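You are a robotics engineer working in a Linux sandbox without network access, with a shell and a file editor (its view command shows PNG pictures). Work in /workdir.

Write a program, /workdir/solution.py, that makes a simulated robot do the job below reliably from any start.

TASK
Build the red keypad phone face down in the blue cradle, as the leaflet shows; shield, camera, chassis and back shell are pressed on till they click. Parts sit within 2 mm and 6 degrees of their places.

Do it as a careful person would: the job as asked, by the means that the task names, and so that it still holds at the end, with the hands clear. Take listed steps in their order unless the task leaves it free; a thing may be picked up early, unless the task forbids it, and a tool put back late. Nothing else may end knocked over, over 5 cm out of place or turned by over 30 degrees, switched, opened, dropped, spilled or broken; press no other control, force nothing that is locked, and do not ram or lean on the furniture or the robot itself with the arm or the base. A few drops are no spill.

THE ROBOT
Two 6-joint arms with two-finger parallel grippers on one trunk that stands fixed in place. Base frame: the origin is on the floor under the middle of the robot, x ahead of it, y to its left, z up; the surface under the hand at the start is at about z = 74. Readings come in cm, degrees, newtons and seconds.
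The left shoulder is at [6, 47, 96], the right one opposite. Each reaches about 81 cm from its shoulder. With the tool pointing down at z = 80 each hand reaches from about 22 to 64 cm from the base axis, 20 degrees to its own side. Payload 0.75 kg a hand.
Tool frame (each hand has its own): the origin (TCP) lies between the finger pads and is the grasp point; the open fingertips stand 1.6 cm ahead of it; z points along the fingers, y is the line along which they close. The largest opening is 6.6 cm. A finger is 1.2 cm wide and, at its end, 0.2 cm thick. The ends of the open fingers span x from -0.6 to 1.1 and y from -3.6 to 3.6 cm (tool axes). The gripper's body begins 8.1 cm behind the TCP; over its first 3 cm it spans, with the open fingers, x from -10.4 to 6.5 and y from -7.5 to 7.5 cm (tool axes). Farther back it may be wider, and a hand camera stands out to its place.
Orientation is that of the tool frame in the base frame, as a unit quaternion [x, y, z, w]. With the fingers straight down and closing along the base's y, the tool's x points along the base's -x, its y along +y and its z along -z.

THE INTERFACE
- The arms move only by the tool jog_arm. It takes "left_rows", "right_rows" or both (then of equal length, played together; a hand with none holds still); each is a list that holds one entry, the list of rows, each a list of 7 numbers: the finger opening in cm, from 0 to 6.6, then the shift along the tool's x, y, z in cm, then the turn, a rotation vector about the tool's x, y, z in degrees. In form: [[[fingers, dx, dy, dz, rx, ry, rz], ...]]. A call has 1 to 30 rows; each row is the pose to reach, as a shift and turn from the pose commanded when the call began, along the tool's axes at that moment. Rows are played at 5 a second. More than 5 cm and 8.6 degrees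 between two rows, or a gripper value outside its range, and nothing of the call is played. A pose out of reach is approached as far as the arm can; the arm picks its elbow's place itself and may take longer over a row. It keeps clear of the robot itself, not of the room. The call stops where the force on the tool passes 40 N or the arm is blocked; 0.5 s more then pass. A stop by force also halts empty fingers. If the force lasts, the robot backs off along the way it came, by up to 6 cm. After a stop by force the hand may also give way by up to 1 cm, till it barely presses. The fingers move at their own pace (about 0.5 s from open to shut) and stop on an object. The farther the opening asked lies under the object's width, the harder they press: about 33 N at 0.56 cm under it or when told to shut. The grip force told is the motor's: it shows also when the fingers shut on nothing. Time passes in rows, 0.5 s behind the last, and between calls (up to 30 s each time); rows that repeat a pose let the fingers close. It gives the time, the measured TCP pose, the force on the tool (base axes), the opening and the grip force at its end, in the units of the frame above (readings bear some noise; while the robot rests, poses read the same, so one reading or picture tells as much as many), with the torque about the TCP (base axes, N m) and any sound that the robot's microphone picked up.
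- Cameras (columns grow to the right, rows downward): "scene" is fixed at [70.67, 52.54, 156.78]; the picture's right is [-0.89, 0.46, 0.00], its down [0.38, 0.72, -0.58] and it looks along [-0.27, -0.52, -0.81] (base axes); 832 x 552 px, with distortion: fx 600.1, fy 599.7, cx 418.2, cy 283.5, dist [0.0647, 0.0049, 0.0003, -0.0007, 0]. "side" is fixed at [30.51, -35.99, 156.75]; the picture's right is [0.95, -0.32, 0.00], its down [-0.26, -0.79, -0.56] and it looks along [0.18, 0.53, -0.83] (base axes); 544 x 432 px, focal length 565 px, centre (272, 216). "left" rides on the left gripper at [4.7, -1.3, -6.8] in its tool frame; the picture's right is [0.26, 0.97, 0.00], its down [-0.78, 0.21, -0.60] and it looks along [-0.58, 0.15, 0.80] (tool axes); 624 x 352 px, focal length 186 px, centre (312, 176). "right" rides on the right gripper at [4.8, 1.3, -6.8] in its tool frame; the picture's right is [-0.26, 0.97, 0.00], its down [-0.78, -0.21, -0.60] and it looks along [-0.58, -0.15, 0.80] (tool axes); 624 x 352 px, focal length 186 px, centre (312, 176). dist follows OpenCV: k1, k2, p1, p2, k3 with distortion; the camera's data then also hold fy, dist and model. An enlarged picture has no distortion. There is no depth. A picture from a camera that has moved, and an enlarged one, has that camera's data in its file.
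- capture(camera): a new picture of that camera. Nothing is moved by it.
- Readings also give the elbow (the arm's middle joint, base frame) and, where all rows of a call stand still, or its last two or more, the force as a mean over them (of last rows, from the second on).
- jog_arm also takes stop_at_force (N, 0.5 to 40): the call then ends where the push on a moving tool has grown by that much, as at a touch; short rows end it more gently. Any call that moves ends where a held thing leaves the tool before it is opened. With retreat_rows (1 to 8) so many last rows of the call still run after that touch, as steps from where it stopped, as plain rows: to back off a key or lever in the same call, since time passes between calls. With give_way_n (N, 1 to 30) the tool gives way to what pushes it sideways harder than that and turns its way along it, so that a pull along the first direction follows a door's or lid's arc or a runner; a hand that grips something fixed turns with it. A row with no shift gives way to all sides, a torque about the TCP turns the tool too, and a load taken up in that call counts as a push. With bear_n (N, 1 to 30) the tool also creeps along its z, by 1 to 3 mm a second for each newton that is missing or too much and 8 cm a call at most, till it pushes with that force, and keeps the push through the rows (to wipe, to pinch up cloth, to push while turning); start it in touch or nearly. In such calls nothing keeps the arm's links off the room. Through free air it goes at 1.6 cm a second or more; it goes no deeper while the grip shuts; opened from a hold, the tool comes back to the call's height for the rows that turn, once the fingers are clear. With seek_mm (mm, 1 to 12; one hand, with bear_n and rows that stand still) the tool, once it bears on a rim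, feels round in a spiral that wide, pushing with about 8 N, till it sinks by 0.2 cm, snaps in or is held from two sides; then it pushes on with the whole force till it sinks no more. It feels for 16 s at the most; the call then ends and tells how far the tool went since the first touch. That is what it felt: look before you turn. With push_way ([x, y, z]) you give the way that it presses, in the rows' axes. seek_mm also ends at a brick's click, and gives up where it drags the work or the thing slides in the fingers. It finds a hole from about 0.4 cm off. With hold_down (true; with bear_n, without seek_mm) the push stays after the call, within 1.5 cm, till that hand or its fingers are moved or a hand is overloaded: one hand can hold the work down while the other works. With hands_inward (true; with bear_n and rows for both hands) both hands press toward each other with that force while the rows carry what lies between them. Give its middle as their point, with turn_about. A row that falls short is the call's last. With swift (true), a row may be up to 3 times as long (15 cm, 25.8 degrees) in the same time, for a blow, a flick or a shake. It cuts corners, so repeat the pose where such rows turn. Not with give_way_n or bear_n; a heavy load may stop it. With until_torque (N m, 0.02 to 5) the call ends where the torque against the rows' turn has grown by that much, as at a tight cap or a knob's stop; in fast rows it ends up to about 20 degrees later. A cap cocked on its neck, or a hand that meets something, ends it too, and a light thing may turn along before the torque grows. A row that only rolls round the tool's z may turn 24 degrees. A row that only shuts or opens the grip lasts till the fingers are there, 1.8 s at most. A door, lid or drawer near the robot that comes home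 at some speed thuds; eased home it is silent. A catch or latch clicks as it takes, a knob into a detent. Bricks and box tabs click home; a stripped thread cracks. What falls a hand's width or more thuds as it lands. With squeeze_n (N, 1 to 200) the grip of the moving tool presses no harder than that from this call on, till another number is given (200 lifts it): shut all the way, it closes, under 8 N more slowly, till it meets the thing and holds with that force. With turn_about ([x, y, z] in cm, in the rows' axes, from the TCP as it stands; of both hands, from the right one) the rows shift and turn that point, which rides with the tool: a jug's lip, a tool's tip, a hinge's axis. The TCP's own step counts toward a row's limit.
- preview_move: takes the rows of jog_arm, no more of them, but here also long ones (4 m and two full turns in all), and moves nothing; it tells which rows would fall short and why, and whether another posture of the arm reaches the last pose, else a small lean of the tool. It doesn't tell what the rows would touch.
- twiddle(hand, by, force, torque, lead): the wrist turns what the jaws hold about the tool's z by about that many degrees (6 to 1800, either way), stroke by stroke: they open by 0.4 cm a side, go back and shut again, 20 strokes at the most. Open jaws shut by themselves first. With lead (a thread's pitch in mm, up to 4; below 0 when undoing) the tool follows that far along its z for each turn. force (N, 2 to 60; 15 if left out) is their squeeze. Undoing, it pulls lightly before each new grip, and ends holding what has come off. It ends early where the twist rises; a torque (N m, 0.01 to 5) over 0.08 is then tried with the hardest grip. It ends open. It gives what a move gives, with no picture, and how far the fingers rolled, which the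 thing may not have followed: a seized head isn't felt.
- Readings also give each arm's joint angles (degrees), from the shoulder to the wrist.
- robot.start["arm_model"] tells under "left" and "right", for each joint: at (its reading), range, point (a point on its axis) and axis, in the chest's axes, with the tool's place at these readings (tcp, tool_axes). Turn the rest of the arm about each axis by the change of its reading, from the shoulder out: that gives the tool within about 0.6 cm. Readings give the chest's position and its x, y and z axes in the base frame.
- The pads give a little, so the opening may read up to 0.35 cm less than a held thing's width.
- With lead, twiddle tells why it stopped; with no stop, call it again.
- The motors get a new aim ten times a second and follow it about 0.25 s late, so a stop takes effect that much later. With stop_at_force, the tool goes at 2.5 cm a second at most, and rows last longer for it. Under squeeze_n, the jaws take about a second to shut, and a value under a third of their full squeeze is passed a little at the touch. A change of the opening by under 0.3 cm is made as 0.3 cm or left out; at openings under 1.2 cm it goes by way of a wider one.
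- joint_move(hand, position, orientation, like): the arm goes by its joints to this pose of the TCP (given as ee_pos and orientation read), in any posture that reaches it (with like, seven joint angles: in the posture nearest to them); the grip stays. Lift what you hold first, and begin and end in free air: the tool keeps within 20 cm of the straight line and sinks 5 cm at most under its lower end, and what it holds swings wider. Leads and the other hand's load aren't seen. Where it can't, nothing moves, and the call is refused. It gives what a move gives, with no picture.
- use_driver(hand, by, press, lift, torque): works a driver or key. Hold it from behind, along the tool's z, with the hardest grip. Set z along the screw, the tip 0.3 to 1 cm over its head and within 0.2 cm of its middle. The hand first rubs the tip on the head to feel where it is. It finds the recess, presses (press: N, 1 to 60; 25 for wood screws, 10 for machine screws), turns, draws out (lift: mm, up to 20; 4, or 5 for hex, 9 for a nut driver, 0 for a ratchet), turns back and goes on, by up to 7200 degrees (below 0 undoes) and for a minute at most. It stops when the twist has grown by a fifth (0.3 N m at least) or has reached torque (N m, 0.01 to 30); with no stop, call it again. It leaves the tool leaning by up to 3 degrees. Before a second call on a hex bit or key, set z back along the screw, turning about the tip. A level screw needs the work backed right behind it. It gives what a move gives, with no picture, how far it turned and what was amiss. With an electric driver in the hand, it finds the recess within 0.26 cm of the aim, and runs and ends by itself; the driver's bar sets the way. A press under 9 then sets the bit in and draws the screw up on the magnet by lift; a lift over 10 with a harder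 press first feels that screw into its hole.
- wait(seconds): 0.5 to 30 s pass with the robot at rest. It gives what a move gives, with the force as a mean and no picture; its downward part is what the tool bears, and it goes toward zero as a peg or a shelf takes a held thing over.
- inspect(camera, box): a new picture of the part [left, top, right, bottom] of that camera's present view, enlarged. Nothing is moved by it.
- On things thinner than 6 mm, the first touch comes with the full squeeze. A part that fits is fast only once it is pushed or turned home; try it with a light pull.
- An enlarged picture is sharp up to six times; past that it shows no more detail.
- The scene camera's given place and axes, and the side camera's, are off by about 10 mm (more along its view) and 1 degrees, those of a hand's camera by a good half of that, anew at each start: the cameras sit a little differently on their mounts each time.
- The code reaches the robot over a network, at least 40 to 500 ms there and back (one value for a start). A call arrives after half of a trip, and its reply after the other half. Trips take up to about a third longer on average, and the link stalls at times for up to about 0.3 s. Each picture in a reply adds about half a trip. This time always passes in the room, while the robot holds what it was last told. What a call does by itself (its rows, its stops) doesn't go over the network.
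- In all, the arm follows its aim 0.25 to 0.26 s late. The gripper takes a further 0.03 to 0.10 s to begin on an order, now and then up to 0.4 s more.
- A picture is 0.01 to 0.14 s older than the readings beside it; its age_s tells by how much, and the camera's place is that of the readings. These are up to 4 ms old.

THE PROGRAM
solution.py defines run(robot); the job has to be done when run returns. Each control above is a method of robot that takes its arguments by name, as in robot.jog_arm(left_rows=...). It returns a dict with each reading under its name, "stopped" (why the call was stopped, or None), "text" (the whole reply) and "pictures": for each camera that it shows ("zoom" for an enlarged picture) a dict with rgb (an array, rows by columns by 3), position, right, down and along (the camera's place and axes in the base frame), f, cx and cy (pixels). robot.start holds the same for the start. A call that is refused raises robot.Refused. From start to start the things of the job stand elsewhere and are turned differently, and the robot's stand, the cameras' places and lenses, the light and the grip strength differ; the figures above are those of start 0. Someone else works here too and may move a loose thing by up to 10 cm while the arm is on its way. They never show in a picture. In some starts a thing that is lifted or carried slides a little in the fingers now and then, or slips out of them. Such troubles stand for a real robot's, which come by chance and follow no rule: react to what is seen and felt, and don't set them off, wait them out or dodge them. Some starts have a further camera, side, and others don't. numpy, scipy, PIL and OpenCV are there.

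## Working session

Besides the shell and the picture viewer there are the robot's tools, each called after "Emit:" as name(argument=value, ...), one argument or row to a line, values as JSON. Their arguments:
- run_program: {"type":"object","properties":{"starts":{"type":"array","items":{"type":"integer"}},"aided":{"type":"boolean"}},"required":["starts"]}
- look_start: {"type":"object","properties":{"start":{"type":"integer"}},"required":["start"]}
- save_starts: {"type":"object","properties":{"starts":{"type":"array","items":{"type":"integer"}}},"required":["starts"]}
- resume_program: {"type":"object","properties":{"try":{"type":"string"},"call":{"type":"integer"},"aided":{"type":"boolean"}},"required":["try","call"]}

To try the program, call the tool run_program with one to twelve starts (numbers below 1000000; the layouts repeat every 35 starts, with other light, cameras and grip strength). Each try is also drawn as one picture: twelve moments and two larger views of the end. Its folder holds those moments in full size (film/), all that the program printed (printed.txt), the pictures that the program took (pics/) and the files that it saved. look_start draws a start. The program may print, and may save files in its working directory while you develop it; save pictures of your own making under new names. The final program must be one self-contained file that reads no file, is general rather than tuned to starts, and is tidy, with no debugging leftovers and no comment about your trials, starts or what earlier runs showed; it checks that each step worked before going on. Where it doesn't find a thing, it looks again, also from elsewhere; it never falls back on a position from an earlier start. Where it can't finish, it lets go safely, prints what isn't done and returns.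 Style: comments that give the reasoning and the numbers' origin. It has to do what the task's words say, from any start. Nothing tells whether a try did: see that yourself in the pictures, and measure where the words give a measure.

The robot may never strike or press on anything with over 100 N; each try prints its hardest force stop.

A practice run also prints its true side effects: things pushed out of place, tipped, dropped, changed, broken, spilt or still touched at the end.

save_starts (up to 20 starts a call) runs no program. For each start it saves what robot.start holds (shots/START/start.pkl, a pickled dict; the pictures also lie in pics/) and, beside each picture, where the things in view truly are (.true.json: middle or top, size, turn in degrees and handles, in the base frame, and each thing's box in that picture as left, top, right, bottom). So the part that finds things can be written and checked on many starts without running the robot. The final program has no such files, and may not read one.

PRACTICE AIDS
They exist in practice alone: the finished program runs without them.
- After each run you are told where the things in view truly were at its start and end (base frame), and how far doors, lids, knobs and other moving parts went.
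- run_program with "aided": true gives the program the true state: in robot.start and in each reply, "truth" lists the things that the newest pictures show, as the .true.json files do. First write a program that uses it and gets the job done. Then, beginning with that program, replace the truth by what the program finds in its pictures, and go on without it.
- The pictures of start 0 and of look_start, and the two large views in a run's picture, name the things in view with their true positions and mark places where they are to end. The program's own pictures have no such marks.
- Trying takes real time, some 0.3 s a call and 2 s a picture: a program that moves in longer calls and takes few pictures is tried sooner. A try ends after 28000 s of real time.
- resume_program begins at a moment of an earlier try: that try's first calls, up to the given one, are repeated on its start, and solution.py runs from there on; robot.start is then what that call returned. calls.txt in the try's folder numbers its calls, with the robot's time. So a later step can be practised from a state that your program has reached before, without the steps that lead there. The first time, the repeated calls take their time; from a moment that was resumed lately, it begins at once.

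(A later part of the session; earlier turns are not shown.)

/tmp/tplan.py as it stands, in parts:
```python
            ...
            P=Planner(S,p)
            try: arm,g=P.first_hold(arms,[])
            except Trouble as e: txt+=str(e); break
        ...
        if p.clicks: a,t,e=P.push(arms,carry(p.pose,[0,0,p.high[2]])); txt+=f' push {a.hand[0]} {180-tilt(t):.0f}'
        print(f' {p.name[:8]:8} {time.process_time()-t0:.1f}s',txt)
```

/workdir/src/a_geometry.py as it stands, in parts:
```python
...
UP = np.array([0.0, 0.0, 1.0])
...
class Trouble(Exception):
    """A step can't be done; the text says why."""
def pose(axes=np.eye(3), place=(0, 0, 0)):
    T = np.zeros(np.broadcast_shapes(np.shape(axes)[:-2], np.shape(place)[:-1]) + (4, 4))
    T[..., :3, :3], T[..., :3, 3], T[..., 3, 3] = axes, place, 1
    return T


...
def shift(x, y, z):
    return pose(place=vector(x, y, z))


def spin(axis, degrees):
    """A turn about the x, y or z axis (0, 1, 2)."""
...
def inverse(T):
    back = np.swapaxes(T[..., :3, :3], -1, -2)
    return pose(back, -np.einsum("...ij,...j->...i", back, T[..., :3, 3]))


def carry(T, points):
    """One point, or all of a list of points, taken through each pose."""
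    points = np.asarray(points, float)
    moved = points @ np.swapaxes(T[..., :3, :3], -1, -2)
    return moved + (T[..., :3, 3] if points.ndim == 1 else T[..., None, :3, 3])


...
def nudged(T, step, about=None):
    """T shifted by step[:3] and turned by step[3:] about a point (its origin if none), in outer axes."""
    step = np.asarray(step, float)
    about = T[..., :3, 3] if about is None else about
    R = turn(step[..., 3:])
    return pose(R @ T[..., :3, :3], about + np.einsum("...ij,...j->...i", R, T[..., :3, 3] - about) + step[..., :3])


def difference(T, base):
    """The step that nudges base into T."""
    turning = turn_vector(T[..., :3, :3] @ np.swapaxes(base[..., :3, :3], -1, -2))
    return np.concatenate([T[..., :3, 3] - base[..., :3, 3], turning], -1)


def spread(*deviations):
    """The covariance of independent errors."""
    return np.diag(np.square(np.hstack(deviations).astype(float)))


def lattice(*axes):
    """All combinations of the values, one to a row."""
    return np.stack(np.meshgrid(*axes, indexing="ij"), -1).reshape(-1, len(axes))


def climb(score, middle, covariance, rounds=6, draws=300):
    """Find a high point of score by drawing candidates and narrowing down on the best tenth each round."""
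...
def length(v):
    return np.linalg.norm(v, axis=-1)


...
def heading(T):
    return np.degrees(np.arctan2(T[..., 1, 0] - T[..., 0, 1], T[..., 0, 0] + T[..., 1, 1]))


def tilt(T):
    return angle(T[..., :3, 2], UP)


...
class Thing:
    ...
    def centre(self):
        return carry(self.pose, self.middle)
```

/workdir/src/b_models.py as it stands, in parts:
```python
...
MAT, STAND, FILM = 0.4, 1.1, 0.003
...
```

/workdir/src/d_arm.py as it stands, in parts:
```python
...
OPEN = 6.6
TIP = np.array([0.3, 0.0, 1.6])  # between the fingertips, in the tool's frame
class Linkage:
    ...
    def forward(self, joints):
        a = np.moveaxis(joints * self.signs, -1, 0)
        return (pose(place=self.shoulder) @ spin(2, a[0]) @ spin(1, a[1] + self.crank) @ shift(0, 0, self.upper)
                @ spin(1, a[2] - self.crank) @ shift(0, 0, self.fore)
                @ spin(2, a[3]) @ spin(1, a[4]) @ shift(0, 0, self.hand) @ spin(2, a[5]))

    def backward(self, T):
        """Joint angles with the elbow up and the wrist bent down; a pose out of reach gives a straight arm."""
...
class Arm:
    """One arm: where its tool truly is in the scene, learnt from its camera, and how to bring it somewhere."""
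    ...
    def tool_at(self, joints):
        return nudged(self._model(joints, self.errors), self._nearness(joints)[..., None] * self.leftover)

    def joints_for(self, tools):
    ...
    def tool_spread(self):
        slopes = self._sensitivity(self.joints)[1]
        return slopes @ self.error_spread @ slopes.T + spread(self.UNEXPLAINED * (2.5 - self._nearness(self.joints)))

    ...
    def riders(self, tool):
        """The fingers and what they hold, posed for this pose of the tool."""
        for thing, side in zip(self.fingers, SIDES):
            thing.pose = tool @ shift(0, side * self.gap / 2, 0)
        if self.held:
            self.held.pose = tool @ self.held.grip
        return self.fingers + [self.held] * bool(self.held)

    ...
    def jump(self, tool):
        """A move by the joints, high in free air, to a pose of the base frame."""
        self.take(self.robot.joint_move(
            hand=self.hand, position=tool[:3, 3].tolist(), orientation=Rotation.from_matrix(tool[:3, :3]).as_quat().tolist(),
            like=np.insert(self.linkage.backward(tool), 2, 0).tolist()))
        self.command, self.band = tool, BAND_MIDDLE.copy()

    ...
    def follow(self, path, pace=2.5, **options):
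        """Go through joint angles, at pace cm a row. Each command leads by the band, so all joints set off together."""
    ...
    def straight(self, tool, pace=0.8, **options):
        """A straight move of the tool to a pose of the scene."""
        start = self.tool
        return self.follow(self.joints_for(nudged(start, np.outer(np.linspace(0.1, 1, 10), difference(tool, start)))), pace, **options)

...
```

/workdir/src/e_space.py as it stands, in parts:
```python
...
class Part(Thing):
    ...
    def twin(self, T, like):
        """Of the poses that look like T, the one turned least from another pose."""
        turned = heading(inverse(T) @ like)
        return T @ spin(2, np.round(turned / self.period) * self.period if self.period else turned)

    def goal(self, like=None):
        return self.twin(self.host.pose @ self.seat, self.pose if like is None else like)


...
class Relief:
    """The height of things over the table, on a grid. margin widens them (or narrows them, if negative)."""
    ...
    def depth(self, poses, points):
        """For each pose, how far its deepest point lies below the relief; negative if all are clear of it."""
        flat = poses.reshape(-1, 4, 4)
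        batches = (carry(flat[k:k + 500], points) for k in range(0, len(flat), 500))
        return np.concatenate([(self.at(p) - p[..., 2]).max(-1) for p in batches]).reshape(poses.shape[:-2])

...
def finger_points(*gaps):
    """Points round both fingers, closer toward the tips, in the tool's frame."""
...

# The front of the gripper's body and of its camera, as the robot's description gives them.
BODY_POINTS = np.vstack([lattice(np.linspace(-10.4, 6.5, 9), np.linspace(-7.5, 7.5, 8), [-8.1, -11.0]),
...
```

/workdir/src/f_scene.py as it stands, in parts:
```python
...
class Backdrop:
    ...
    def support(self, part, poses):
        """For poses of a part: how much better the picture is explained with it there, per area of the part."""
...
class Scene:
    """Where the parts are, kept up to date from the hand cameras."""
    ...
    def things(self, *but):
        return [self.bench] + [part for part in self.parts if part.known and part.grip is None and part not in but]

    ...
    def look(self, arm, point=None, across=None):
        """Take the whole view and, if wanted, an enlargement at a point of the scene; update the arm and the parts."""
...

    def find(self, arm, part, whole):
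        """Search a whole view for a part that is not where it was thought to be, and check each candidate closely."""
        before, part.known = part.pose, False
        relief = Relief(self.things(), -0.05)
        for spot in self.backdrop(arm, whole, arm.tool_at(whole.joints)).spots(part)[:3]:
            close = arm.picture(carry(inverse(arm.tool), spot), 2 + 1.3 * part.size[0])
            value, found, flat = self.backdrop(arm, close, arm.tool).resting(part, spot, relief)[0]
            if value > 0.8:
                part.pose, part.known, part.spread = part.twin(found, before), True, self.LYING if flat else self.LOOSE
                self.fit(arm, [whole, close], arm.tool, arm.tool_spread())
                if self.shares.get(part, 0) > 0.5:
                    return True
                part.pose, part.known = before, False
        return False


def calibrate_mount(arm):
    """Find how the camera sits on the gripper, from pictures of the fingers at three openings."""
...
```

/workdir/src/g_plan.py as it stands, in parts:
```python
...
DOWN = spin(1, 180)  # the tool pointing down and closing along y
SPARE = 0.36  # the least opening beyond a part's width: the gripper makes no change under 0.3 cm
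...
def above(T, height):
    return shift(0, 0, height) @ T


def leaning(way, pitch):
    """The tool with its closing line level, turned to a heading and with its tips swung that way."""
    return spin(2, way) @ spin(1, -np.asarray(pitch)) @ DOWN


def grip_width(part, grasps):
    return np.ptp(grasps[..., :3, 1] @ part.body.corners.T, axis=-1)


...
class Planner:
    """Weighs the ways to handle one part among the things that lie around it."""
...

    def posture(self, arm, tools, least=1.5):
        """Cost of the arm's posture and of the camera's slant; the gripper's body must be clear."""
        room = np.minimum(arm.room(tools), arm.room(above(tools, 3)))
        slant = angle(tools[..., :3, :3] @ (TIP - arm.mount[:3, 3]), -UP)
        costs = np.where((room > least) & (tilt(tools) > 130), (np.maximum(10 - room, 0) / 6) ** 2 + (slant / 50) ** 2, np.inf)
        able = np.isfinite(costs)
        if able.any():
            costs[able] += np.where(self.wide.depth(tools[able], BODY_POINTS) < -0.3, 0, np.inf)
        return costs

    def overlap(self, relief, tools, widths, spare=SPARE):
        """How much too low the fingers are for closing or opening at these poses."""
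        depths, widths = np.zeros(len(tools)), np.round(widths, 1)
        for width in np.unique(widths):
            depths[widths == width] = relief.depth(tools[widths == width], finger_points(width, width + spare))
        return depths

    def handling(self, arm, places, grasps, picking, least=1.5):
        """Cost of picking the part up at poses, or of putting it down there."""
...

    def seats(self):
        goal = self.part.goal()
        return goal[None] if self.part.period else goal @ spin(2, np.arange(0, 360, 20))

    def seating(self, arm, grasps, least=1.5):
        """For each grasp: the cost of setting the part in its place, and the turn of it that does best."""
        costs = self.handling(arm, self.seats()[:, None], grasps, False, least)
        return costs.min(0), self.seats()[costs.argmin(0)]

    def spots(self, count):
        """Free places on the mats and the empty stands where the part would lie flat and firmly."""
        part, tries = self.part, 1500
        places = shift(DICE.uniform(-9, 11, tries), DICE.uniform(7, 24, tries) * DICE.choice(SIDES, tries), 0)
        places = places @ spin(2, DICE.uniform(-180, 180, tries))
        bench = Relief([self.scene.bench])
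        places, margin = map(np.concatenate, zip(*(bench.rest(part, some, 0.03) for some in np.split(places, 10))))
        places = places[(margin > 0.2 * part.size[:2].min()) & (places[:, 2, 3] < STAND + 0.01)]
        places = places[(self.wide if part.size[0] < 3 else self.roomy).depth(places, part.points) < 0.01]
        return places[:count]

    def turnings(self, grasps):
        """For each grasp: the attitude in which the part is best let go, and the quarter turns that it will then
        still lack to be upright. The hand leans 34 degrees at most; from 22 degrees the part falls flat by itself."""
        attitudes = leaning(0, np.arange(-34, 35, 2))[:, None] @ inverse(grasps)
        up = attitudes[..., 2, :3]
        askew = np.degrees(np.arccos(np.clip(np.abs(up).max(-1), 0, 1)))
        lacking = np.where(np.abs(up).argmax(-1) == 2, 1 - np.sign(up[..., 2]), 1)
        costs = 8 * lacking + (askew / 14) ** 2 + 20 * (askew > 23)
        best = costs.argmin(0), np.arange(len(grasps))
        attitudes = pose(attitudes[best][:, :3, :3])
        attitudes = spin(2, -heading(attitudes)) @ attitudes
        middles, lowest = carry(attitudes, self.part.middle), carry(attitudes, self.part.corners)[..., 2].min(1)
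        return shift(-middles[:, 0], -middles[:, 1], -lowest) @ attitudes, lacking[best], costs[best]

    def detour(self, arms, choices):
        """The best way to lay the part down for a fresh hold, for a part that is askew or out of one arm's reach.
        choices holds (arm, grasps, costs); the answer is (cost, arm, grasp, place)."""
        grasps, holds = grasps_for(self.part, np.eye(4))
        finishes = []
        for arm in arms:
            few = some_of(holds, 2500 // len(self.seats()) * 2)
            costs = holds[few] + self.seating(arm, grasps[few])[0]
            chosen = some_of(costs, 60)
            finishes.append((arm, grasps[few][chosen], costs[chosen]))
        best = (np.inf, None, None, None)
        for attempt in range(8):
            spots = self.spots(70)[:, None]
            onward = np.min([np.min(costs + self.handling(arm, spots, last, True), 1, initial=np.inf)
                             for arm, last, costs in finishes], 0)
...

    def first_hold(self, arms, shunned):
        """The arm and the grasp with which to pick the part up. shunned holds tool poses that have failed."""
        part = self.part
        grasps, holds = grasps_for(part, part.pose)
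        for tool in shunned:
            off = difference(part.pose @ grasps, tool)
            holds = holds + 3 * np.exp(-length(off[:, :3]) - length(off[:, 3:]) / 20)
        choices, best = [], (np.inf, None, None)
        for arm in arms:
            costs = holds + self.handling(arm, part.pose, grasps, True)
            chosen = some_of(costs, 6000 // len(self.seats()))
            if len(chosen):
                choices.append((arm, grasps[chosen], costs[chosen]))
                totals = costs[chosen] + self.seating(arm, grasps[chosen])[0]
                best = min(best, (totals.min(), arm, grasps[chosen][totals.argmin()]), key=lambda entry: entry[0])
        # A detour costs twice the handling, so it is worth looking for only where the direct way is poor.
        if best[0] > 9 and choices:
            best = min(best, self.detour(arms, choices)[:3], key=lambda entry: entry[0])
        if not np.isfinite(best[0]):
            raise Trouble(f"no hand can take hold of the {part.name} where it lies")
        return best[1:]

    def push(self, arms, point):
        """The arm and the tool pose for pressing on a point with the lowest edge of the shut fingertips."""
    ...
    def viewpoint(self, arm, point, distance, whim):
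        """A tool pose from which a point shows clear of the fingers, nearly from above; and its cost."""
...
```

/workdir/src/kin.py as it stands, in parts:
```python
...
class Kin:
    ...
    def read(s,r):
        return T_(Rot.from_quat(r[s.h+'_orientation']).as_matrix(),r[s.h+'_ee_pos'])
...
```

View /workdir/v/a.png

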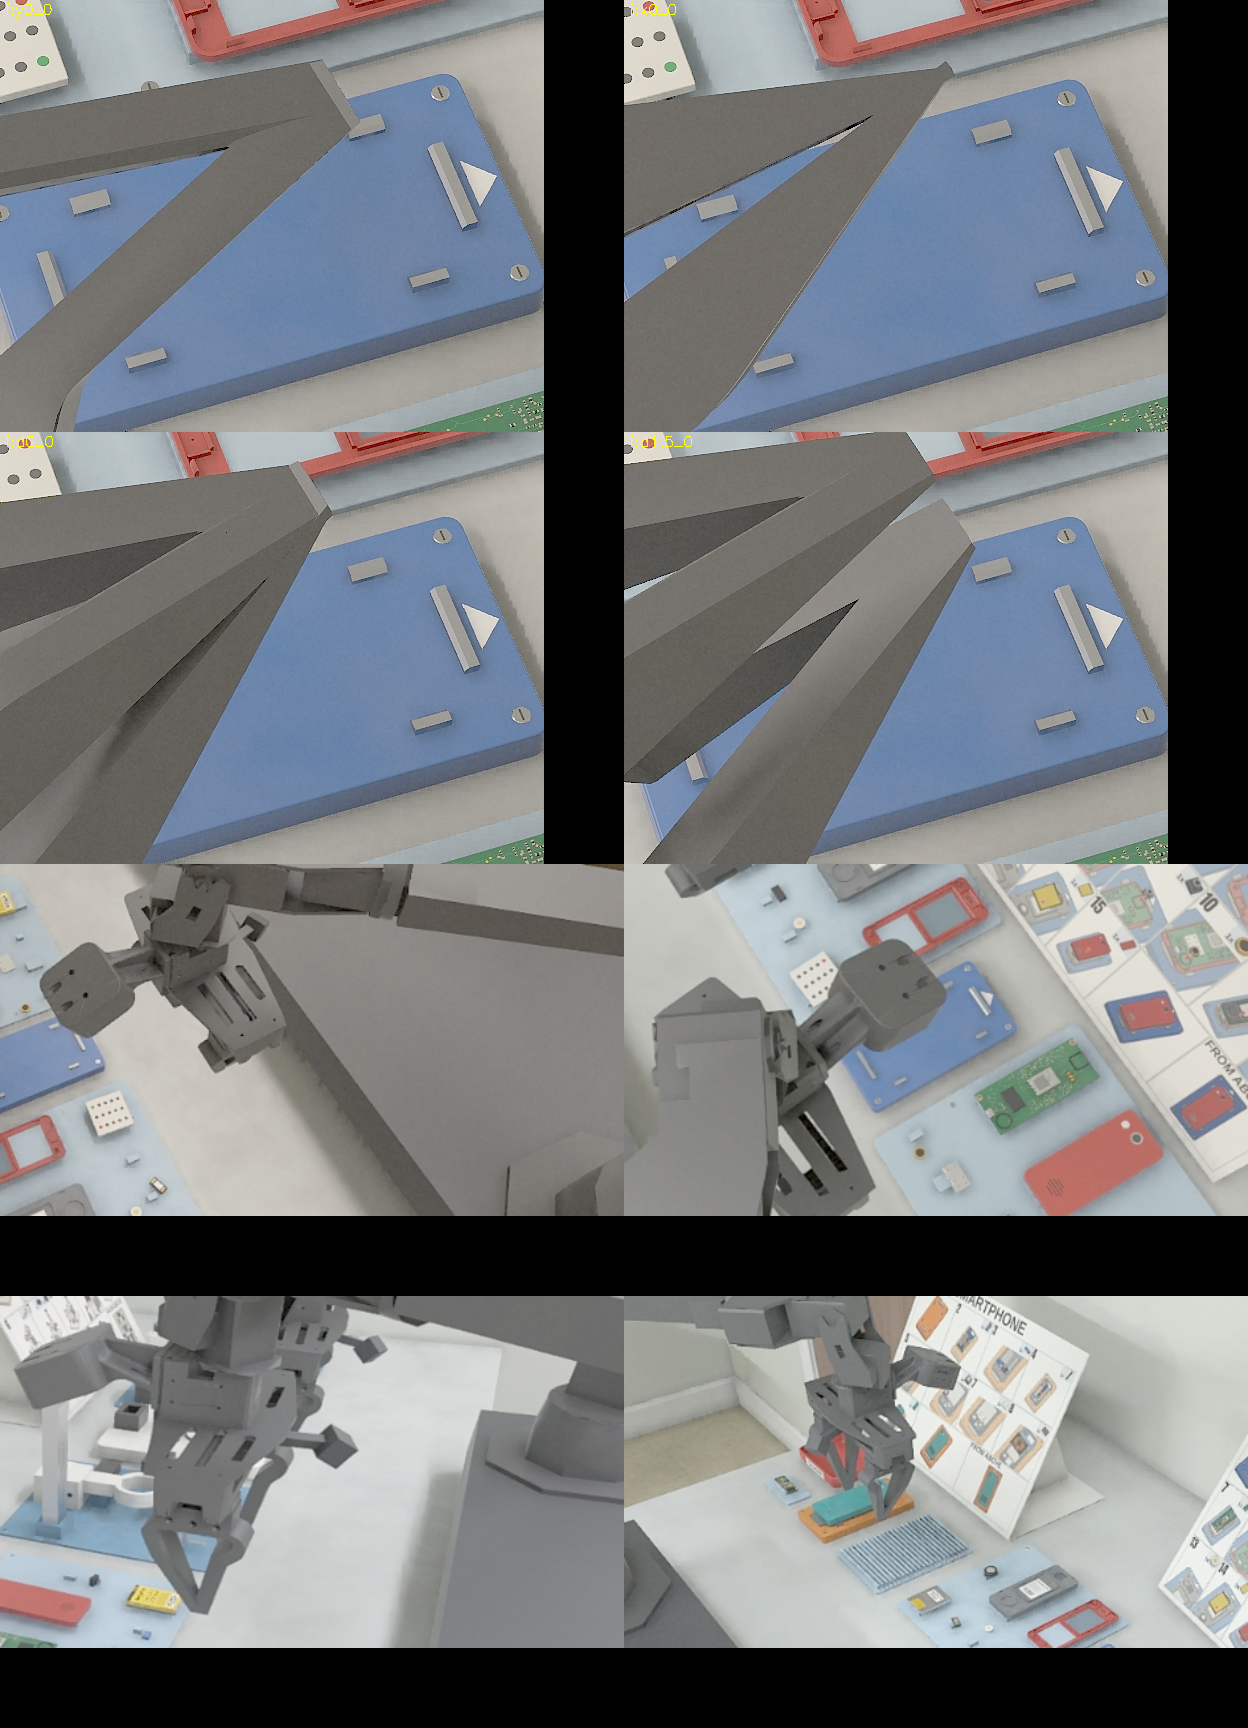

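```bash
cd /workdir/src; python3 - <<'E'
s=open('e_space.py').read()
a=s.index("# The front of the gripper's body")
s=s[:a]+'''# The rest of the hand: the fingers' roots and rail, the holder that stands out on one side, the camera on the other,
# and the wrist. The outer sizes are those of the robot's description.
BODY_POINTS = np.vstack([lattice([-2.7, 0, 2.7], np.linspace(-7.5, 7.5, 8), [-5.5, -8.1, -11.0]),
                         lattice([-10.4, -8.2, -6.0], [-2.6, 0, 2.6], [-8.1, -11.0, -13.0]),
                         lattice([4.3, 6.5], [-2.4, 0, 2.4], [-6.0, -8.1]), lattice([-4, 4], [-4, 4], [-14, -17, -20, -23])])
'''
open('e_space.py','w').write(s)
s=open('g_plan.py').read()
s=s.replace('''            costs[able] += np.where(self.wide.depth(tools[able], BODY_POINTS) < -0.3, 0, np.inf)
''','''            clear = -self.wide.depth(tools[able], BODY_POINTS)
            costs[able] += np.where(clear > 0.3, (np.maximum(1.8 - clear, 0) / 1.2) ** 2, np.inf)
''')
s=s.replace('''The hand leans 34 degrees at most; from 22 degrees the part falls flat by itself."""
        attitudes = leaning(0, np.arange(-34, 35, 2))[:, None] @ inverse(grasps)''','''From 23 degrees askew a small part falls flat by itself."""
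        pitches = np.arange(-42, 43, 2)[:, None]
        attitudes = leaning(0, pitches) @ inverse(grasps)''')
s=s.replace('''        costs = 8 * lacking + (askew / 14) ** 2 + 20 * (askew > 23)
''','''        costs = 8 * lacking + (askew / 14 * max(1, self.part.size[0] / 3)) ** 2 + 20 * (askew > 23) + (np.minimum(pitches + 34, 0) / 14) ** 2
''')
s=s.replace('''    def first_hold(self, arms, shunned):
        """The arm and the grasp with which to pick the part up. shunned holds tool poses that have failed."""''','''    def first_hold(self, arms, shunned, bearable):
        """The arm and the grasp with which to pick the part up. shunned holds tool poses that have failed;
        a direct way to the part's place is taken if its cost is bearable."""''').replace("if best[0] > 9 and choices:","if best[0] > bearable and choices:").replace("        # A detour costs twice the handling, so it is worth looking for only where the direct way is poor.\n","")
s=s.replace("(np.maximum(10 - room, 0) / 6) ** 2 + (slant / 50) ** 2, np.inf)","(np.maximum(10 - room, 0) / 6) ** 2\n                         + (slant / 50) ** 2 + ((180 - tilt(tools)) / 60) ** 2, np.inf)")
open('g_plan.py','w').write(s)
E
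cat > h_job.py <<'E'
from g_plan import *

# ------------------------------------------------------------------ the job

HOVER = 3.0  # height from which a part or its place is first looked at closely
SQUEEZE = 14  # N; the parts weigh a few grams, and the pads sink in under a hard grip


class Builder:
    def __init__(self, robot):
        self.robot, self.scene = robot, Scene()
        self.arms = [Arm(robot, hand) for hand in ("left", "right")]
        self.active = None
        self.fitted, self.clicked = set(), set()

    # ---- getting about

    @staticmethod
    def parking(arm):
        """A pose of the base frame, high and near the shoulder, that leaves the bench to the other arm."""
        return pose(place=arm.linkage.shoulder + [19, -5 * arm.side, 6]) @ DOWN

    def travel(self, arm, joints):
        """Go by the joints, lifted just enough to clear everything, so that a part that slips has a short fall."""
        if self.active not in (None, arm):
            self.park()
        self.active = arm
        path = np.linspace(arm.joints, joints, 25)
        tools = arm.tool_at(path)
        points = [BODY_POINTS, finger_points(arm.gap, arm.opening)[::4]]
        if arm.held:
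            points.append(carry(arm.held.grip, arm.held.feet[::3]))
        lift = Relief(self.scene.things(), 1.2).depth(tools, np.vstack(points)) + 2
        # Rise and sink at 45 degrees at most between neighbouring points.
        lift = np.clip(np.max(lift - length(tools[:, None, :3, 3] - tools[:, :3, 3]), 1), 0, 25)
        up, down = above(tools[0], np.linspace(0, lift[0], 4)), above(tools[-1], np.linspace(lift[-1], 0, 4))
        path = arm.joints_for(np.vstack([up[1:], above(tools, lift), down[1:]]))
        return arm.follow(np.clip(path, *(arm.linkage.limits + [1, -1]).T), 1.8 if arm.held else 2.5)

    def park(self):
        arm, self.active = self.active, None
        self.travel(arm, arm.linkage.backward(self.parking(arm)))
        self.active = None

    def find_bench(self, arm):
        """Calibrate an arm's camera, and find the bench from high above with it."""
        arm.base = shift(48, 4, 74)  # the middle of the stretch of table that both arms reach
        for attempt, (x, y, way) in enumerate(((33, 12, 0), (36, 18, -15), (30, 6, 15))):
            arm.jump(shift(x, y * arm.side, 103) @ leaning(180 + way * arm.side, -36))
            self.active = arm
            if arm.mount is arm.read_mount and calibrate_mount(arm) < 0.7:
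                arm.mount = arm.read_mount
            elif self.scene.look(arm):
                return
        raise Trouble(f"the {arm.hand} camera does not find the cradle")

    # ---- finding parts

    def view(self, point, distance=17, whim=0.0):
        """Look at a point of the scene with whichever arm suits; gives the arm and its whole view."""
        planner = Planner(self.scene, None)
        ready = [arm for arm in self.arms if arm.fixes]
        offers = [(*planner.viewpoint(arm, point, distance, whim), arm) for arm in ready]
        cost, tool, arm = min(offers, key=lambda offer: offer[0] + 2 * (offer[2] is not self.active))
        if not np.isfinite(cost):
            return arm, None
        arm.opening = OPEN
        self.travel(arm, arm.joints_for(tool))
        return arm, self.scene.look(arm)

    def hunt(self, part):
        """Find a part: first where it was last, then all over the bench, and once more from other sides."""
        last = part.centre() * [1, 1, 0] + MAT * UP
        stations = lattice([-15, -5, 6], np.arange(-24, 25, 12), [MAT])
        stations = stations[np.argsort(length(stations - last))]
        for number, point in enumerate([last, last, *stations, *stations]):
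            arm, pictures = self.view(point, 17 if number != 1 else 14, 3 * (number == 1 or number > 16))
            if pictures and self.scene.find(arm, part, pictures[0]):
                return
        raise Trouble(f"the {part.name} is nowhere to be seen")

    def survey(self):
        """Find every part. Large ones come first, so that they aren't mistaken for small ones of their colour."""
        for arm in self.arms:
            arm.jump(self.parking(arm))
        for arm in self.arms[::-1]:
            if self.active:
                self.park()
            self.find_bench(arm)
            own = [part for part in self.scene.parts if part.pose[1, 3] * arm.side > 0]
            for part in sorted(own, key=lambda part: -part.size[0] * part.size[1]):
                self.hunt(part)

    # ---- handling

    def sees(self, part):
        return self.scene.shares.get(part, 1) > 0.5

    def check(self, arm, part, across=None):
        """A close look at a part; if it isn't quite where it should be, search around there. False if it has gone."""
        before = part.pose, part.grip
        pictures = self.scene.look(arm, part.centre(), across or 2.2 + 0.6 * part.size[1])
        if pictures and self.scene.shares.get(part, 0) < 0.65:
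            part.pose, part.grip = before
            self.scene.refind(arm, part, pictures)
        return bool(pictures) and self.sees(part)

    def sink(self, arm, tool, heights, within=0.04, touching=False):
        """Go down over a pose by fine moves. At the last height, go on till the fingertips are within so many cm."""
        for height in heights:
            if not arm.edge(TIP, carry(tool, TIP) + height * UP, touching and height <= 0):
                return False
        for _ in range(3):
            miss = carry(tool, TIP) + heights[-1] * UP - carry(arm.tool, TIP)
            if touching or length(miss[:2]) < within and abs(miss[2]) < 1.5 * within + 0.3 * heights[-1]:
                break
            arm.edge(TIP, carry(tool, TIP) + heights[-1] * UP)
        return True

    def line_up(self, arm, tool, within):
        """Come down to 1.3 cm over a pose, again if need be, till the tool is turned as wanted within so many degrees."""
        for attempt in range(4):
            if attempt:
                arm.straight(above(tool, 2.5))
            arm.straight(above(tool, 1.3))
            if length(difference(tool, arm.tool)[3:]) < within:
                return

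    def pick(self, arm, part, grasp):
        """Take a part and lift it. False if it was not where the grasp was planned for, or isn't held."""
        planned, width = part.pose, float(grip_width(part, grasp))
        arm.opening = OPEN
        self.travel(arm, arm.joints_for(above(part.pose @ grasp, HOVER)))
        for stage in range(2):
            if not self.check(arm, part):
                part.known = False
                return False
            if length(carry(part.pose, part.body.corners) - carry(planned, part.body.corners)).max() > 0.25 + 0.02 * width:
                return False
            if stage == 0:
                planner, tool = Planner(self.scene, part), part.pose @ grasp
                spare = next((s for s in (1.1, 0.8, 0.55) if planner.overlap(planner.roomy, tool[None], [width], s) < 0), SPARE)
                arm.opening = min(width + spare, OPEN)
                self.line_up(arm, tool, 1.0)
        tool = part.pose @ grasp
        if self.sink(arm, tool, (0.6, 0.2, 0), 0.05):
            arm.grip(0, squeeze_n=SQUEEZE)
        grip = inverse(arm.tool) @ part.pose
        if not width - 0.45 < arm.gap < width + 0.2:
            self.let_go(arm, part)
            return False
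        # The fingers centre the part between them and square it to their faces.
        across = grip[:3, :3] @ grasp[:3, 1]
        squared = nudged(grip, np.r_[0, -carry(grip, part.body.middle)[1], 0, np.degrees(np.cross(across, [0, 1, 0]))], TIP)
        arm.held, part.grip, part.spread = part, squared, self.scene.LOOSE / 4
        arm.straight(above(arm.tool, 1.5))
        return self.holds(arm)

    def holds(self, arm, across=None):
        """Look at the held part, which updates its pose in the fingers. If it has gone, the hand is noted as empty."""
        part = arm.held
        arm.riders(arm.tool)
        if arm.gap > 0.25:
            self.check(arm, part, across)
            return True
        arm.held, part.grip, part.known = None, None, False
        return False

    def let_go(self, arm, part, opening=None):
        """Open a little and draw the hand up."""
        arm.riders(arm.tool)
        arm.grip(opening or arm.gap + 0.6, 2)
        arm.held, part.grip, part.spread = None, None, self.scene.LOOSE
        arm.straight(above(arm.tool, 2.0), 0.5)

    def put(self, arm, part, place, precise):
        """Lower the held part to a pose and let it go; place gives the pose, which follows the latest look.
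        False if the part has slipped so that the move must be planned anew."""
        planned = part.grip
        self.travel(arm, arm.joints_for(above(place() @ inverse(part.grip), HOVER)))
        for stage in range(3 if precise else 2):
            if not self.holds(arm, 3 + 0.6 * part.size[1]):
                return False
            slip = difference(part.grip, planned)
            if length(slip[:3]) > 0.3 or length(slip[3:]) > 6:
                return False
            planner, tool = Planner(self.scene, part), place() @ inverse(part.grip)
            tool = above(tool, np.clip(planner.overlap(planner.tight, tool[None], [arm.gap])[0], 0, 0.3))
            if stage == 0:
                self.line_up(arm, tool, 0.6 if precise and part.size[0] > 4 else 1.2)
            elif stage == 1 and precise:
                self.sink(arm, tool, (0.9, 0.65), 0.1)
        # What is left of the tool's turn can't be mended now, so aim the part's middle rather than the fingertips.
        tool = pose(arm.tool[:3, :3], carry(tool @ part.grip, part.middle) - arm.tool[:3, :3] @ carry(part.grip, part.middle))
        self.sink(arm, tool, (0.45, 0.28) if precise else (0.6, 0.25), 0.035 if precise else 0.2)
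        self.sink(arm, tool, (0.1, -0.02), touching=True)
        width = grip_width(part, inverse(part.grip))
        spare = next((s for s in (0.8, 0.55) if planner.overlap(planner.tight, tool[None], [width], s) < 0.02), SPARE)
        self.let_go(arm, part, max(width + spare, arm.gap + SPARE))
        arm.grip(min(width + 2.5, OPEN), 2)
        part.known = self.check(arm, part)
        return True

    def deliver(self, arm, part, bearable):
        """Put the held part in its place or, if this hold won't do for that, where it can be taken afresh."""
        for _ in range(5):
            planner, grasp = Planner(self.scene, part), inverse(part.grip)
            costs, seats = planner.seating(arm, grasp[None], 0.5)
            if costs[0] < bearable:
                done = self.put(arm, part, lambda: part.goal(seats[0]), True)
            else:
                cost, _, _, spot = planner.detour(self.arms, [(arm, grasp[None], np.zeros(1))])
                if not np.isfinite(cost):
                    break
                done = self.put(arm, part, lambda: spot, False)
            if done or not arm.held:
                return
        raise Trouble(f"the {part.name} can't be put down as it is held")

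    # ---- fitting

    def seated(self, part):
        """Whether a part lies in its place; one that clicks may still stand high before it is pressed."""
        off = difference(part.pose, part.goal())
        slack = 0.3 if part.clicks and part not in self.clicked else 0.12
        return bool(part.known and length(off[:2]) < 0.14 and abs(off[2]) < slack and length(off[3:]) < 4.5)

    def press(self, part):
        point = carry(part.pose, [0, 0, part.high[2]])
        arm, tool, edge = Planner(self.scene, part).push(self.arms, point)
        arm.opening = OPEN
        self.travel(arm, arm.joints_for(above(tool, HOVER)))
        self.check(arm, part)
        arm.opening = 0
        tool = pose(place=carry(part.pose, [0, 0, part.high[2]]) - point) @ tool
        self.line_up(arm, tool, 2)
        self.sink(arm, tool, (0.6, 0.2), 0.07)
        self.sink(arm, tool, (0,), touching=True)
        for force in (10, 18, 26):
            arm.grip(0, 10, bear_n=force, push_way=(-arm.tool[2, :3]).tolist())
            print('PRESS', part.name, force, carry(arm.tool, edge) - point, arm.reply["text"])
            if "click" in arm.reply["text"]:
                self.clicked.add(part)
                break
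        arm.command = arm.linkage.forward(arm.joints)
        arm.straight(above(arm.tool, 3))
        arm.grip(OPEN, 2)
        part.spread = self.scene.LOOSE
        self.check(arm, part)

    def fit(self, part):
        """Bring one part into its place, by as many holds as it takes."""
        shunned = []
        for attempt in range(12):
            if not part.known:
                self.hunt(part)
            if self.seated(part):
                if part.clicks:
                    self.press(part)
                self.fitted.add(part)
                return
            bearable = 9 + 4 * attempt
            arm, grasp = Planner(self.scene, part).first_hold(self.arms, shunned, bearable)
            tool = part.pose @ grasp
            if self.pick(arm, part, grasp):
                self.deliver(arm, part, bearable + 3)
            else:
                shunned.append(tool)
        raise Trouble(f"the {part.name} does not go into its place")

    def build(self):
        self.survey()
        for part in self.scene.parts:
            self.fit(part)


def run(robot):
    builder = Builder(robot)
    try:
        builder.build()
    except Trouble as trouble:
        print("Not done:", trouble)
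    if builder.active:
        builder.park()
E
python3 - <<'E'
s=open('/workdir/src/f_scene.py').read()
s=s.replace('''    def find(self, arm, part, whole):''','''    def refind(self, arm, part, pictures):
        """Search close by for a part that has settled, or slid in the fingers, farther than its edges can be followed."""
        tool = arm.tool
        backdrop, about = self.backdrop(arm, pictures[-1], tool, part), part.centre()
        doubt = np.r_[np.full(3, 0.2), np.full(3, min(12, 25 / part.size[0]))]
        if part is arm.held:
            about, doubt = carry(tool, TIP), np.array([0.25, 0.02, 0.25, 1, 12, 1])
        axes = np.kron(np.eye(2), tool[:3, :3] if part is arm.held else np.eye(3))

        def merit(steps):
            poses = np.vstack([part.pose[None], nudged(part.pose, steps @ axes.T, about)])
            return backdrop.support(part, poses)[1:] - 0.03 * length(steps / doubt) ** 2

        part.pose = nudged(part.pose, axes @ climb(merit, np.zeros(6), spread(doubt), 9)[0], about)
        if part is arm.held:
            part.grip = inverse(tool) @ part.pose
        part.spread = self.LOOSE / 2
        self.fit(arm, pictures, tool, arm.tool_spread())

    def find(self, arm, part, whole):''')
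open('/workdir/src/f_scene.py','w').write(s)
E
sed -i 's/P.first_hold(arms,\[\])/P.first_hold(arms,[],9+4*n)/' /tmp/tplan.py; python3 /tmp/tplan.py $(seq 0 34) > /tmp/plan.txt; grep -c -- '->' /tmp/plan.txt; grep -E "no hand|->.*->|->inf|->[0-9][0-9]" /tmp/plan.txt; grep -E "seat([4-9]|[0-9][0-9])" /tmp/plan.txt | head -20; grep -- '->' /tmp/plan.txt | awk '{print $1}' | sort | uniq -c
```

```text
81
 earpiece 1.6s l lean  6 room18.1 x 0.0 z0.11 w0.9 ->2.6 [-6.3 10.1  1.1] 93| l lean  6 room20.5 x-0.0 z0.11 w0.9 ->2.6 [-6.8  9.3  1.1] -146| r lean 26 room15.1 x-0.4 z0.17 w1.8 seat0.6
 camera   2.4s r lean 10 room19.7 x-0.0 z0.19 w1.2 ->40.2 [ -6.7 -13.3   1.1] -172| r lean 14 room26.1 x-0.4 z0.19 w1.2 ->4.1 [ -2.7 -11.2   0.4] 140| l lean 42 room 4.5 x-0.1 z0.19 w1.2 seat1.6 push l 28
 earpiece 1.3s l lean  6 room26.6 x-0.0 z0.11 w0.9 ->4.7 [-7.  10.   1.1] -91| l lean 10 room26.7 x 0.0 z0.11 w0.9 ->4.7 [-8.5 18.3  0.4] -140| l lean 38 room28.2 x-0.3 z0.17 w1.8 seat2.4
 camera   1.8s r lean  2 room10.8 x-0.0 z0.26 w1.2 ->11.1 [-8.7 -7.5  0.4] -65| l lean 22 room 9.8 x 0.3 z0.19 w1.2 ->3.1 [-6.1 23.1  0.4] -68| l lean 38 room20.0 x 0.0 z0.19 w1.2 seat2.0 push l 28
 buzzer   0.3s no hand can take hold of the buzzer where it lies
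 earpiece 5.1s l lean 10 room20.8 x 0.0 z0.11 w0.9 ->40.2 [-8.8 17.4  0.4] 28| l lean 10 room20.9 x-0.0 z0.11 w0.9 ->40.2 [-8.9 18.6  0.4] -130| l lean 10 room22.8 x-0.0 z0.11 w0.9 ->40.2 [-3.  19.6  0.4] 168| l lean 10 room19.7 x-0.0 z0.11 w0.9 ->40.2 [-2.7 20.2  0.4] -19| 
 camera   1.1s r lean 34 room18.1 x 0.1 z0.09 w1.2 ->6.1 [-5.8 10.   1.1] 50| l lean 14 room16.3 x-0.1 z0.19 w1.2 ->3.7 [-4.8  8.9  1.1] 115| l lean 42 room15.3 x-0.0 z0.19 w1.2 seat2.5 push l 28
 earpiece 5.5s l lean 10 room26.7 x-0.0 z0.11 w0.9 ->40.2 [-2.1 23.5  0.4] 86| l lean 10 room19.1 x 0.0 z0.11 w0.9 ->40.2 [ 3.2 14.4  0.4] -101| l lean 10 room15.7 x 0.0 z0.11 w0.9 ->40.2 [-1.9 19.1  0.4] 16| l lean 10 room25.9 x-0.0 z0.11 w0.9 ->40.2 [-2.6 19.9  0.4] -131| 
 micropho 2.2s r lean 14 room11.1 x 0.0 z0.10 w0.7 ->2.6 [ -8.8 -10.7   0.4] -92| r lean  2 room 8.9 x 0.0 z0.10 w1.2 ->2.8 [ -8.9 -10.9   0.4] 101| l lean 22 room11.9 x-0.5 z0.16 w1.2 seat0.7
 earpiece 5.6s l lean 14 room20.5 x 0.3 z0.11 w1.8 ->40.2 [-8.6 14.   0.4] 34| l lean 10 room13.0 x 0.0 z0.11 w0.9 ->40.2 [-6.   8.9  1.1] -105| l lean 10 room17.3 x 0.0 z0.11 w0.9 ->40.2 [-7.9 13.8  0.4] 43| l lean 10 room11.1 x 0.0 z0.11 w0.9 ->40.2 [-2.2 17.3  0.4] -16| 
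 buzzer   0.3s no hand can take hold of the buzzer where it lies
     10 battery
      3 board
     29 camera
      3 display
      9 earpiece
     16 micropho
     10 shell
      1 shield
```

```bash
cd /workdir/src; python3 - <<'E'
s=open('e_space.py').read()
s=s.replace('''    def goal(self, like=None):
        return self.twin(self.host.pose @ self.seat, self.pose if like is None else like)
''','''    def goal(self):
        return self.host.pose @ self.seat

    def offers(self):
        """Poses, relative to the goal, in which the part may be offered to its place, and the cost of each. A round
        part may have any heading. A small one may go in with one edge first, which lets the hand lean farther."""
        if not self.period:
            return spin(2, np.arange(0, 360, 20)), np.zeros(18)
        slants = [np.eye(4)] + [spin(axis, degrees) for axis in (0, 1) for degrees in (-9, -5, 5, 9) if self.size[0] < 1.5]
        slants = np.array(slants)
        return shift(0, 0, -carry(slants, self.corners)[..., 2].min(1)) @ slants, (tilt(slants) / 4) ** 2
''')
open('e_space.py','w').write(s)
s=open('g_plan.py').read()
a=s.index("    def seats(self):"); b=s.index("    def spots(self")
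s=s[:a]+'''    def seating(self, arm, grasps, least=1.2):
        """For each grasp: the cost of setting the part in its place, and the best way to offer it."""
        offers, costs = self.part.offers()
        costs = costs[:, None] + self.handling(arm, self.part.goal() @ offers[:, None], grasps, False, least)
        return costs.min(0), offers[costs.argmin(0)]

'''+s[b:]
s=s.replace("2500 // len(self.seats()) * 2","6000 // len(self.part.offers()[0])").replace("6000 // len(self.seats())","6000 // len(part.offers()[0])").replace("least=1.5","least=1.2")
open('g_plan.py','w').write(s)
s=open('h_job.py').read()
s=s.replace("costs, seats = planner.seating(arm, grasp[None], 0.5)","costs, offers = planner.seating(arm, grasp[None], 0.3)").replace("part.goal(seats[0])","part.goal() @ offers[0]").replace("difference(part.pose, part.goal())","difference(part.pose, part.twin(part.goal(), part.pose))")
open('h_job.py','w').write(s)
E
sed -i "s/print(f' {p.name/print(s,f' {p.name/; s/print(f' {p.name\[:8\]:8}/print(s,f' {p.name[:8]:8}/" /tmp/tplan.py; python3 /tmp/tplan.py $(seq 0 34) > /tmp/plan.txt; grep -c -- '->' /tmp/plan.txt; grep -E "no hand|->.*->|->inf|->[0-9][0-9]" /tmp/plan.txt; grep -E "seat([4-9]|[0-9][0-9])" /tmp/plan.txt | head -20; grep -- '->' /tmp/plan.txt | awk '{print $2}' | sort | uniq -c
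```

```text
59
16  buzzer   0.3s no hand can take hold of the buzzer where it lies
25  buzzer   0.3s no hand can take hold of the buzzer where it lies
1  earpiece 0.1s l lean 38 room 3.3 x 0.3 z0.22 w1.8 seat4.1
3  camera   0.1s r lean 26 room18.5 x 0.0 z0.19 w1.2 seat4.0 push r 28
5  micropho 0.1s r lean 38 room14.9 x 0.5 z0.21 w1.2 seat4.0
7  micropho 0.1s r lean 18 room20.9 x 0.0 z0.21 w0.7 seat6.0
8  micropho 0.1s l lean 38 room 9.5 x-0.0 z0.21 w0.7 seat5.0
9  micropho 0.1s r lean 42 room14.2 x 0.5 z0.21 w1.2 seat4.4
9  shield   0.1s r lean 38 room20.4 x-0.0 z0.08 w1.8 seat4.2 push l 4
12  earpiece 0.1s l lean 42 room 6.0 x 0.3 z0.11 w1.8 seat5.0
22  earpiece 0.1s l lean 30 room 7.6 x 0.4 z0.17 w1.8 seat4.6
27  micropho 0.1s r lean 18 room17.5 x 0.0 z0.21 w0.7 seat5.1
30  camera   0.1s r lean 26 room 9.5 x 0.6 z0.19 w1.2 seat4.0 push r 28
33  micropho 0.1s r lean 14 room20.5 x-0.0 z0.21 w0.7 seat5.4
      9 battery
      3 board
     27 camera
      2 display
      3 earpiece
      5 micropho
     10 shell
```

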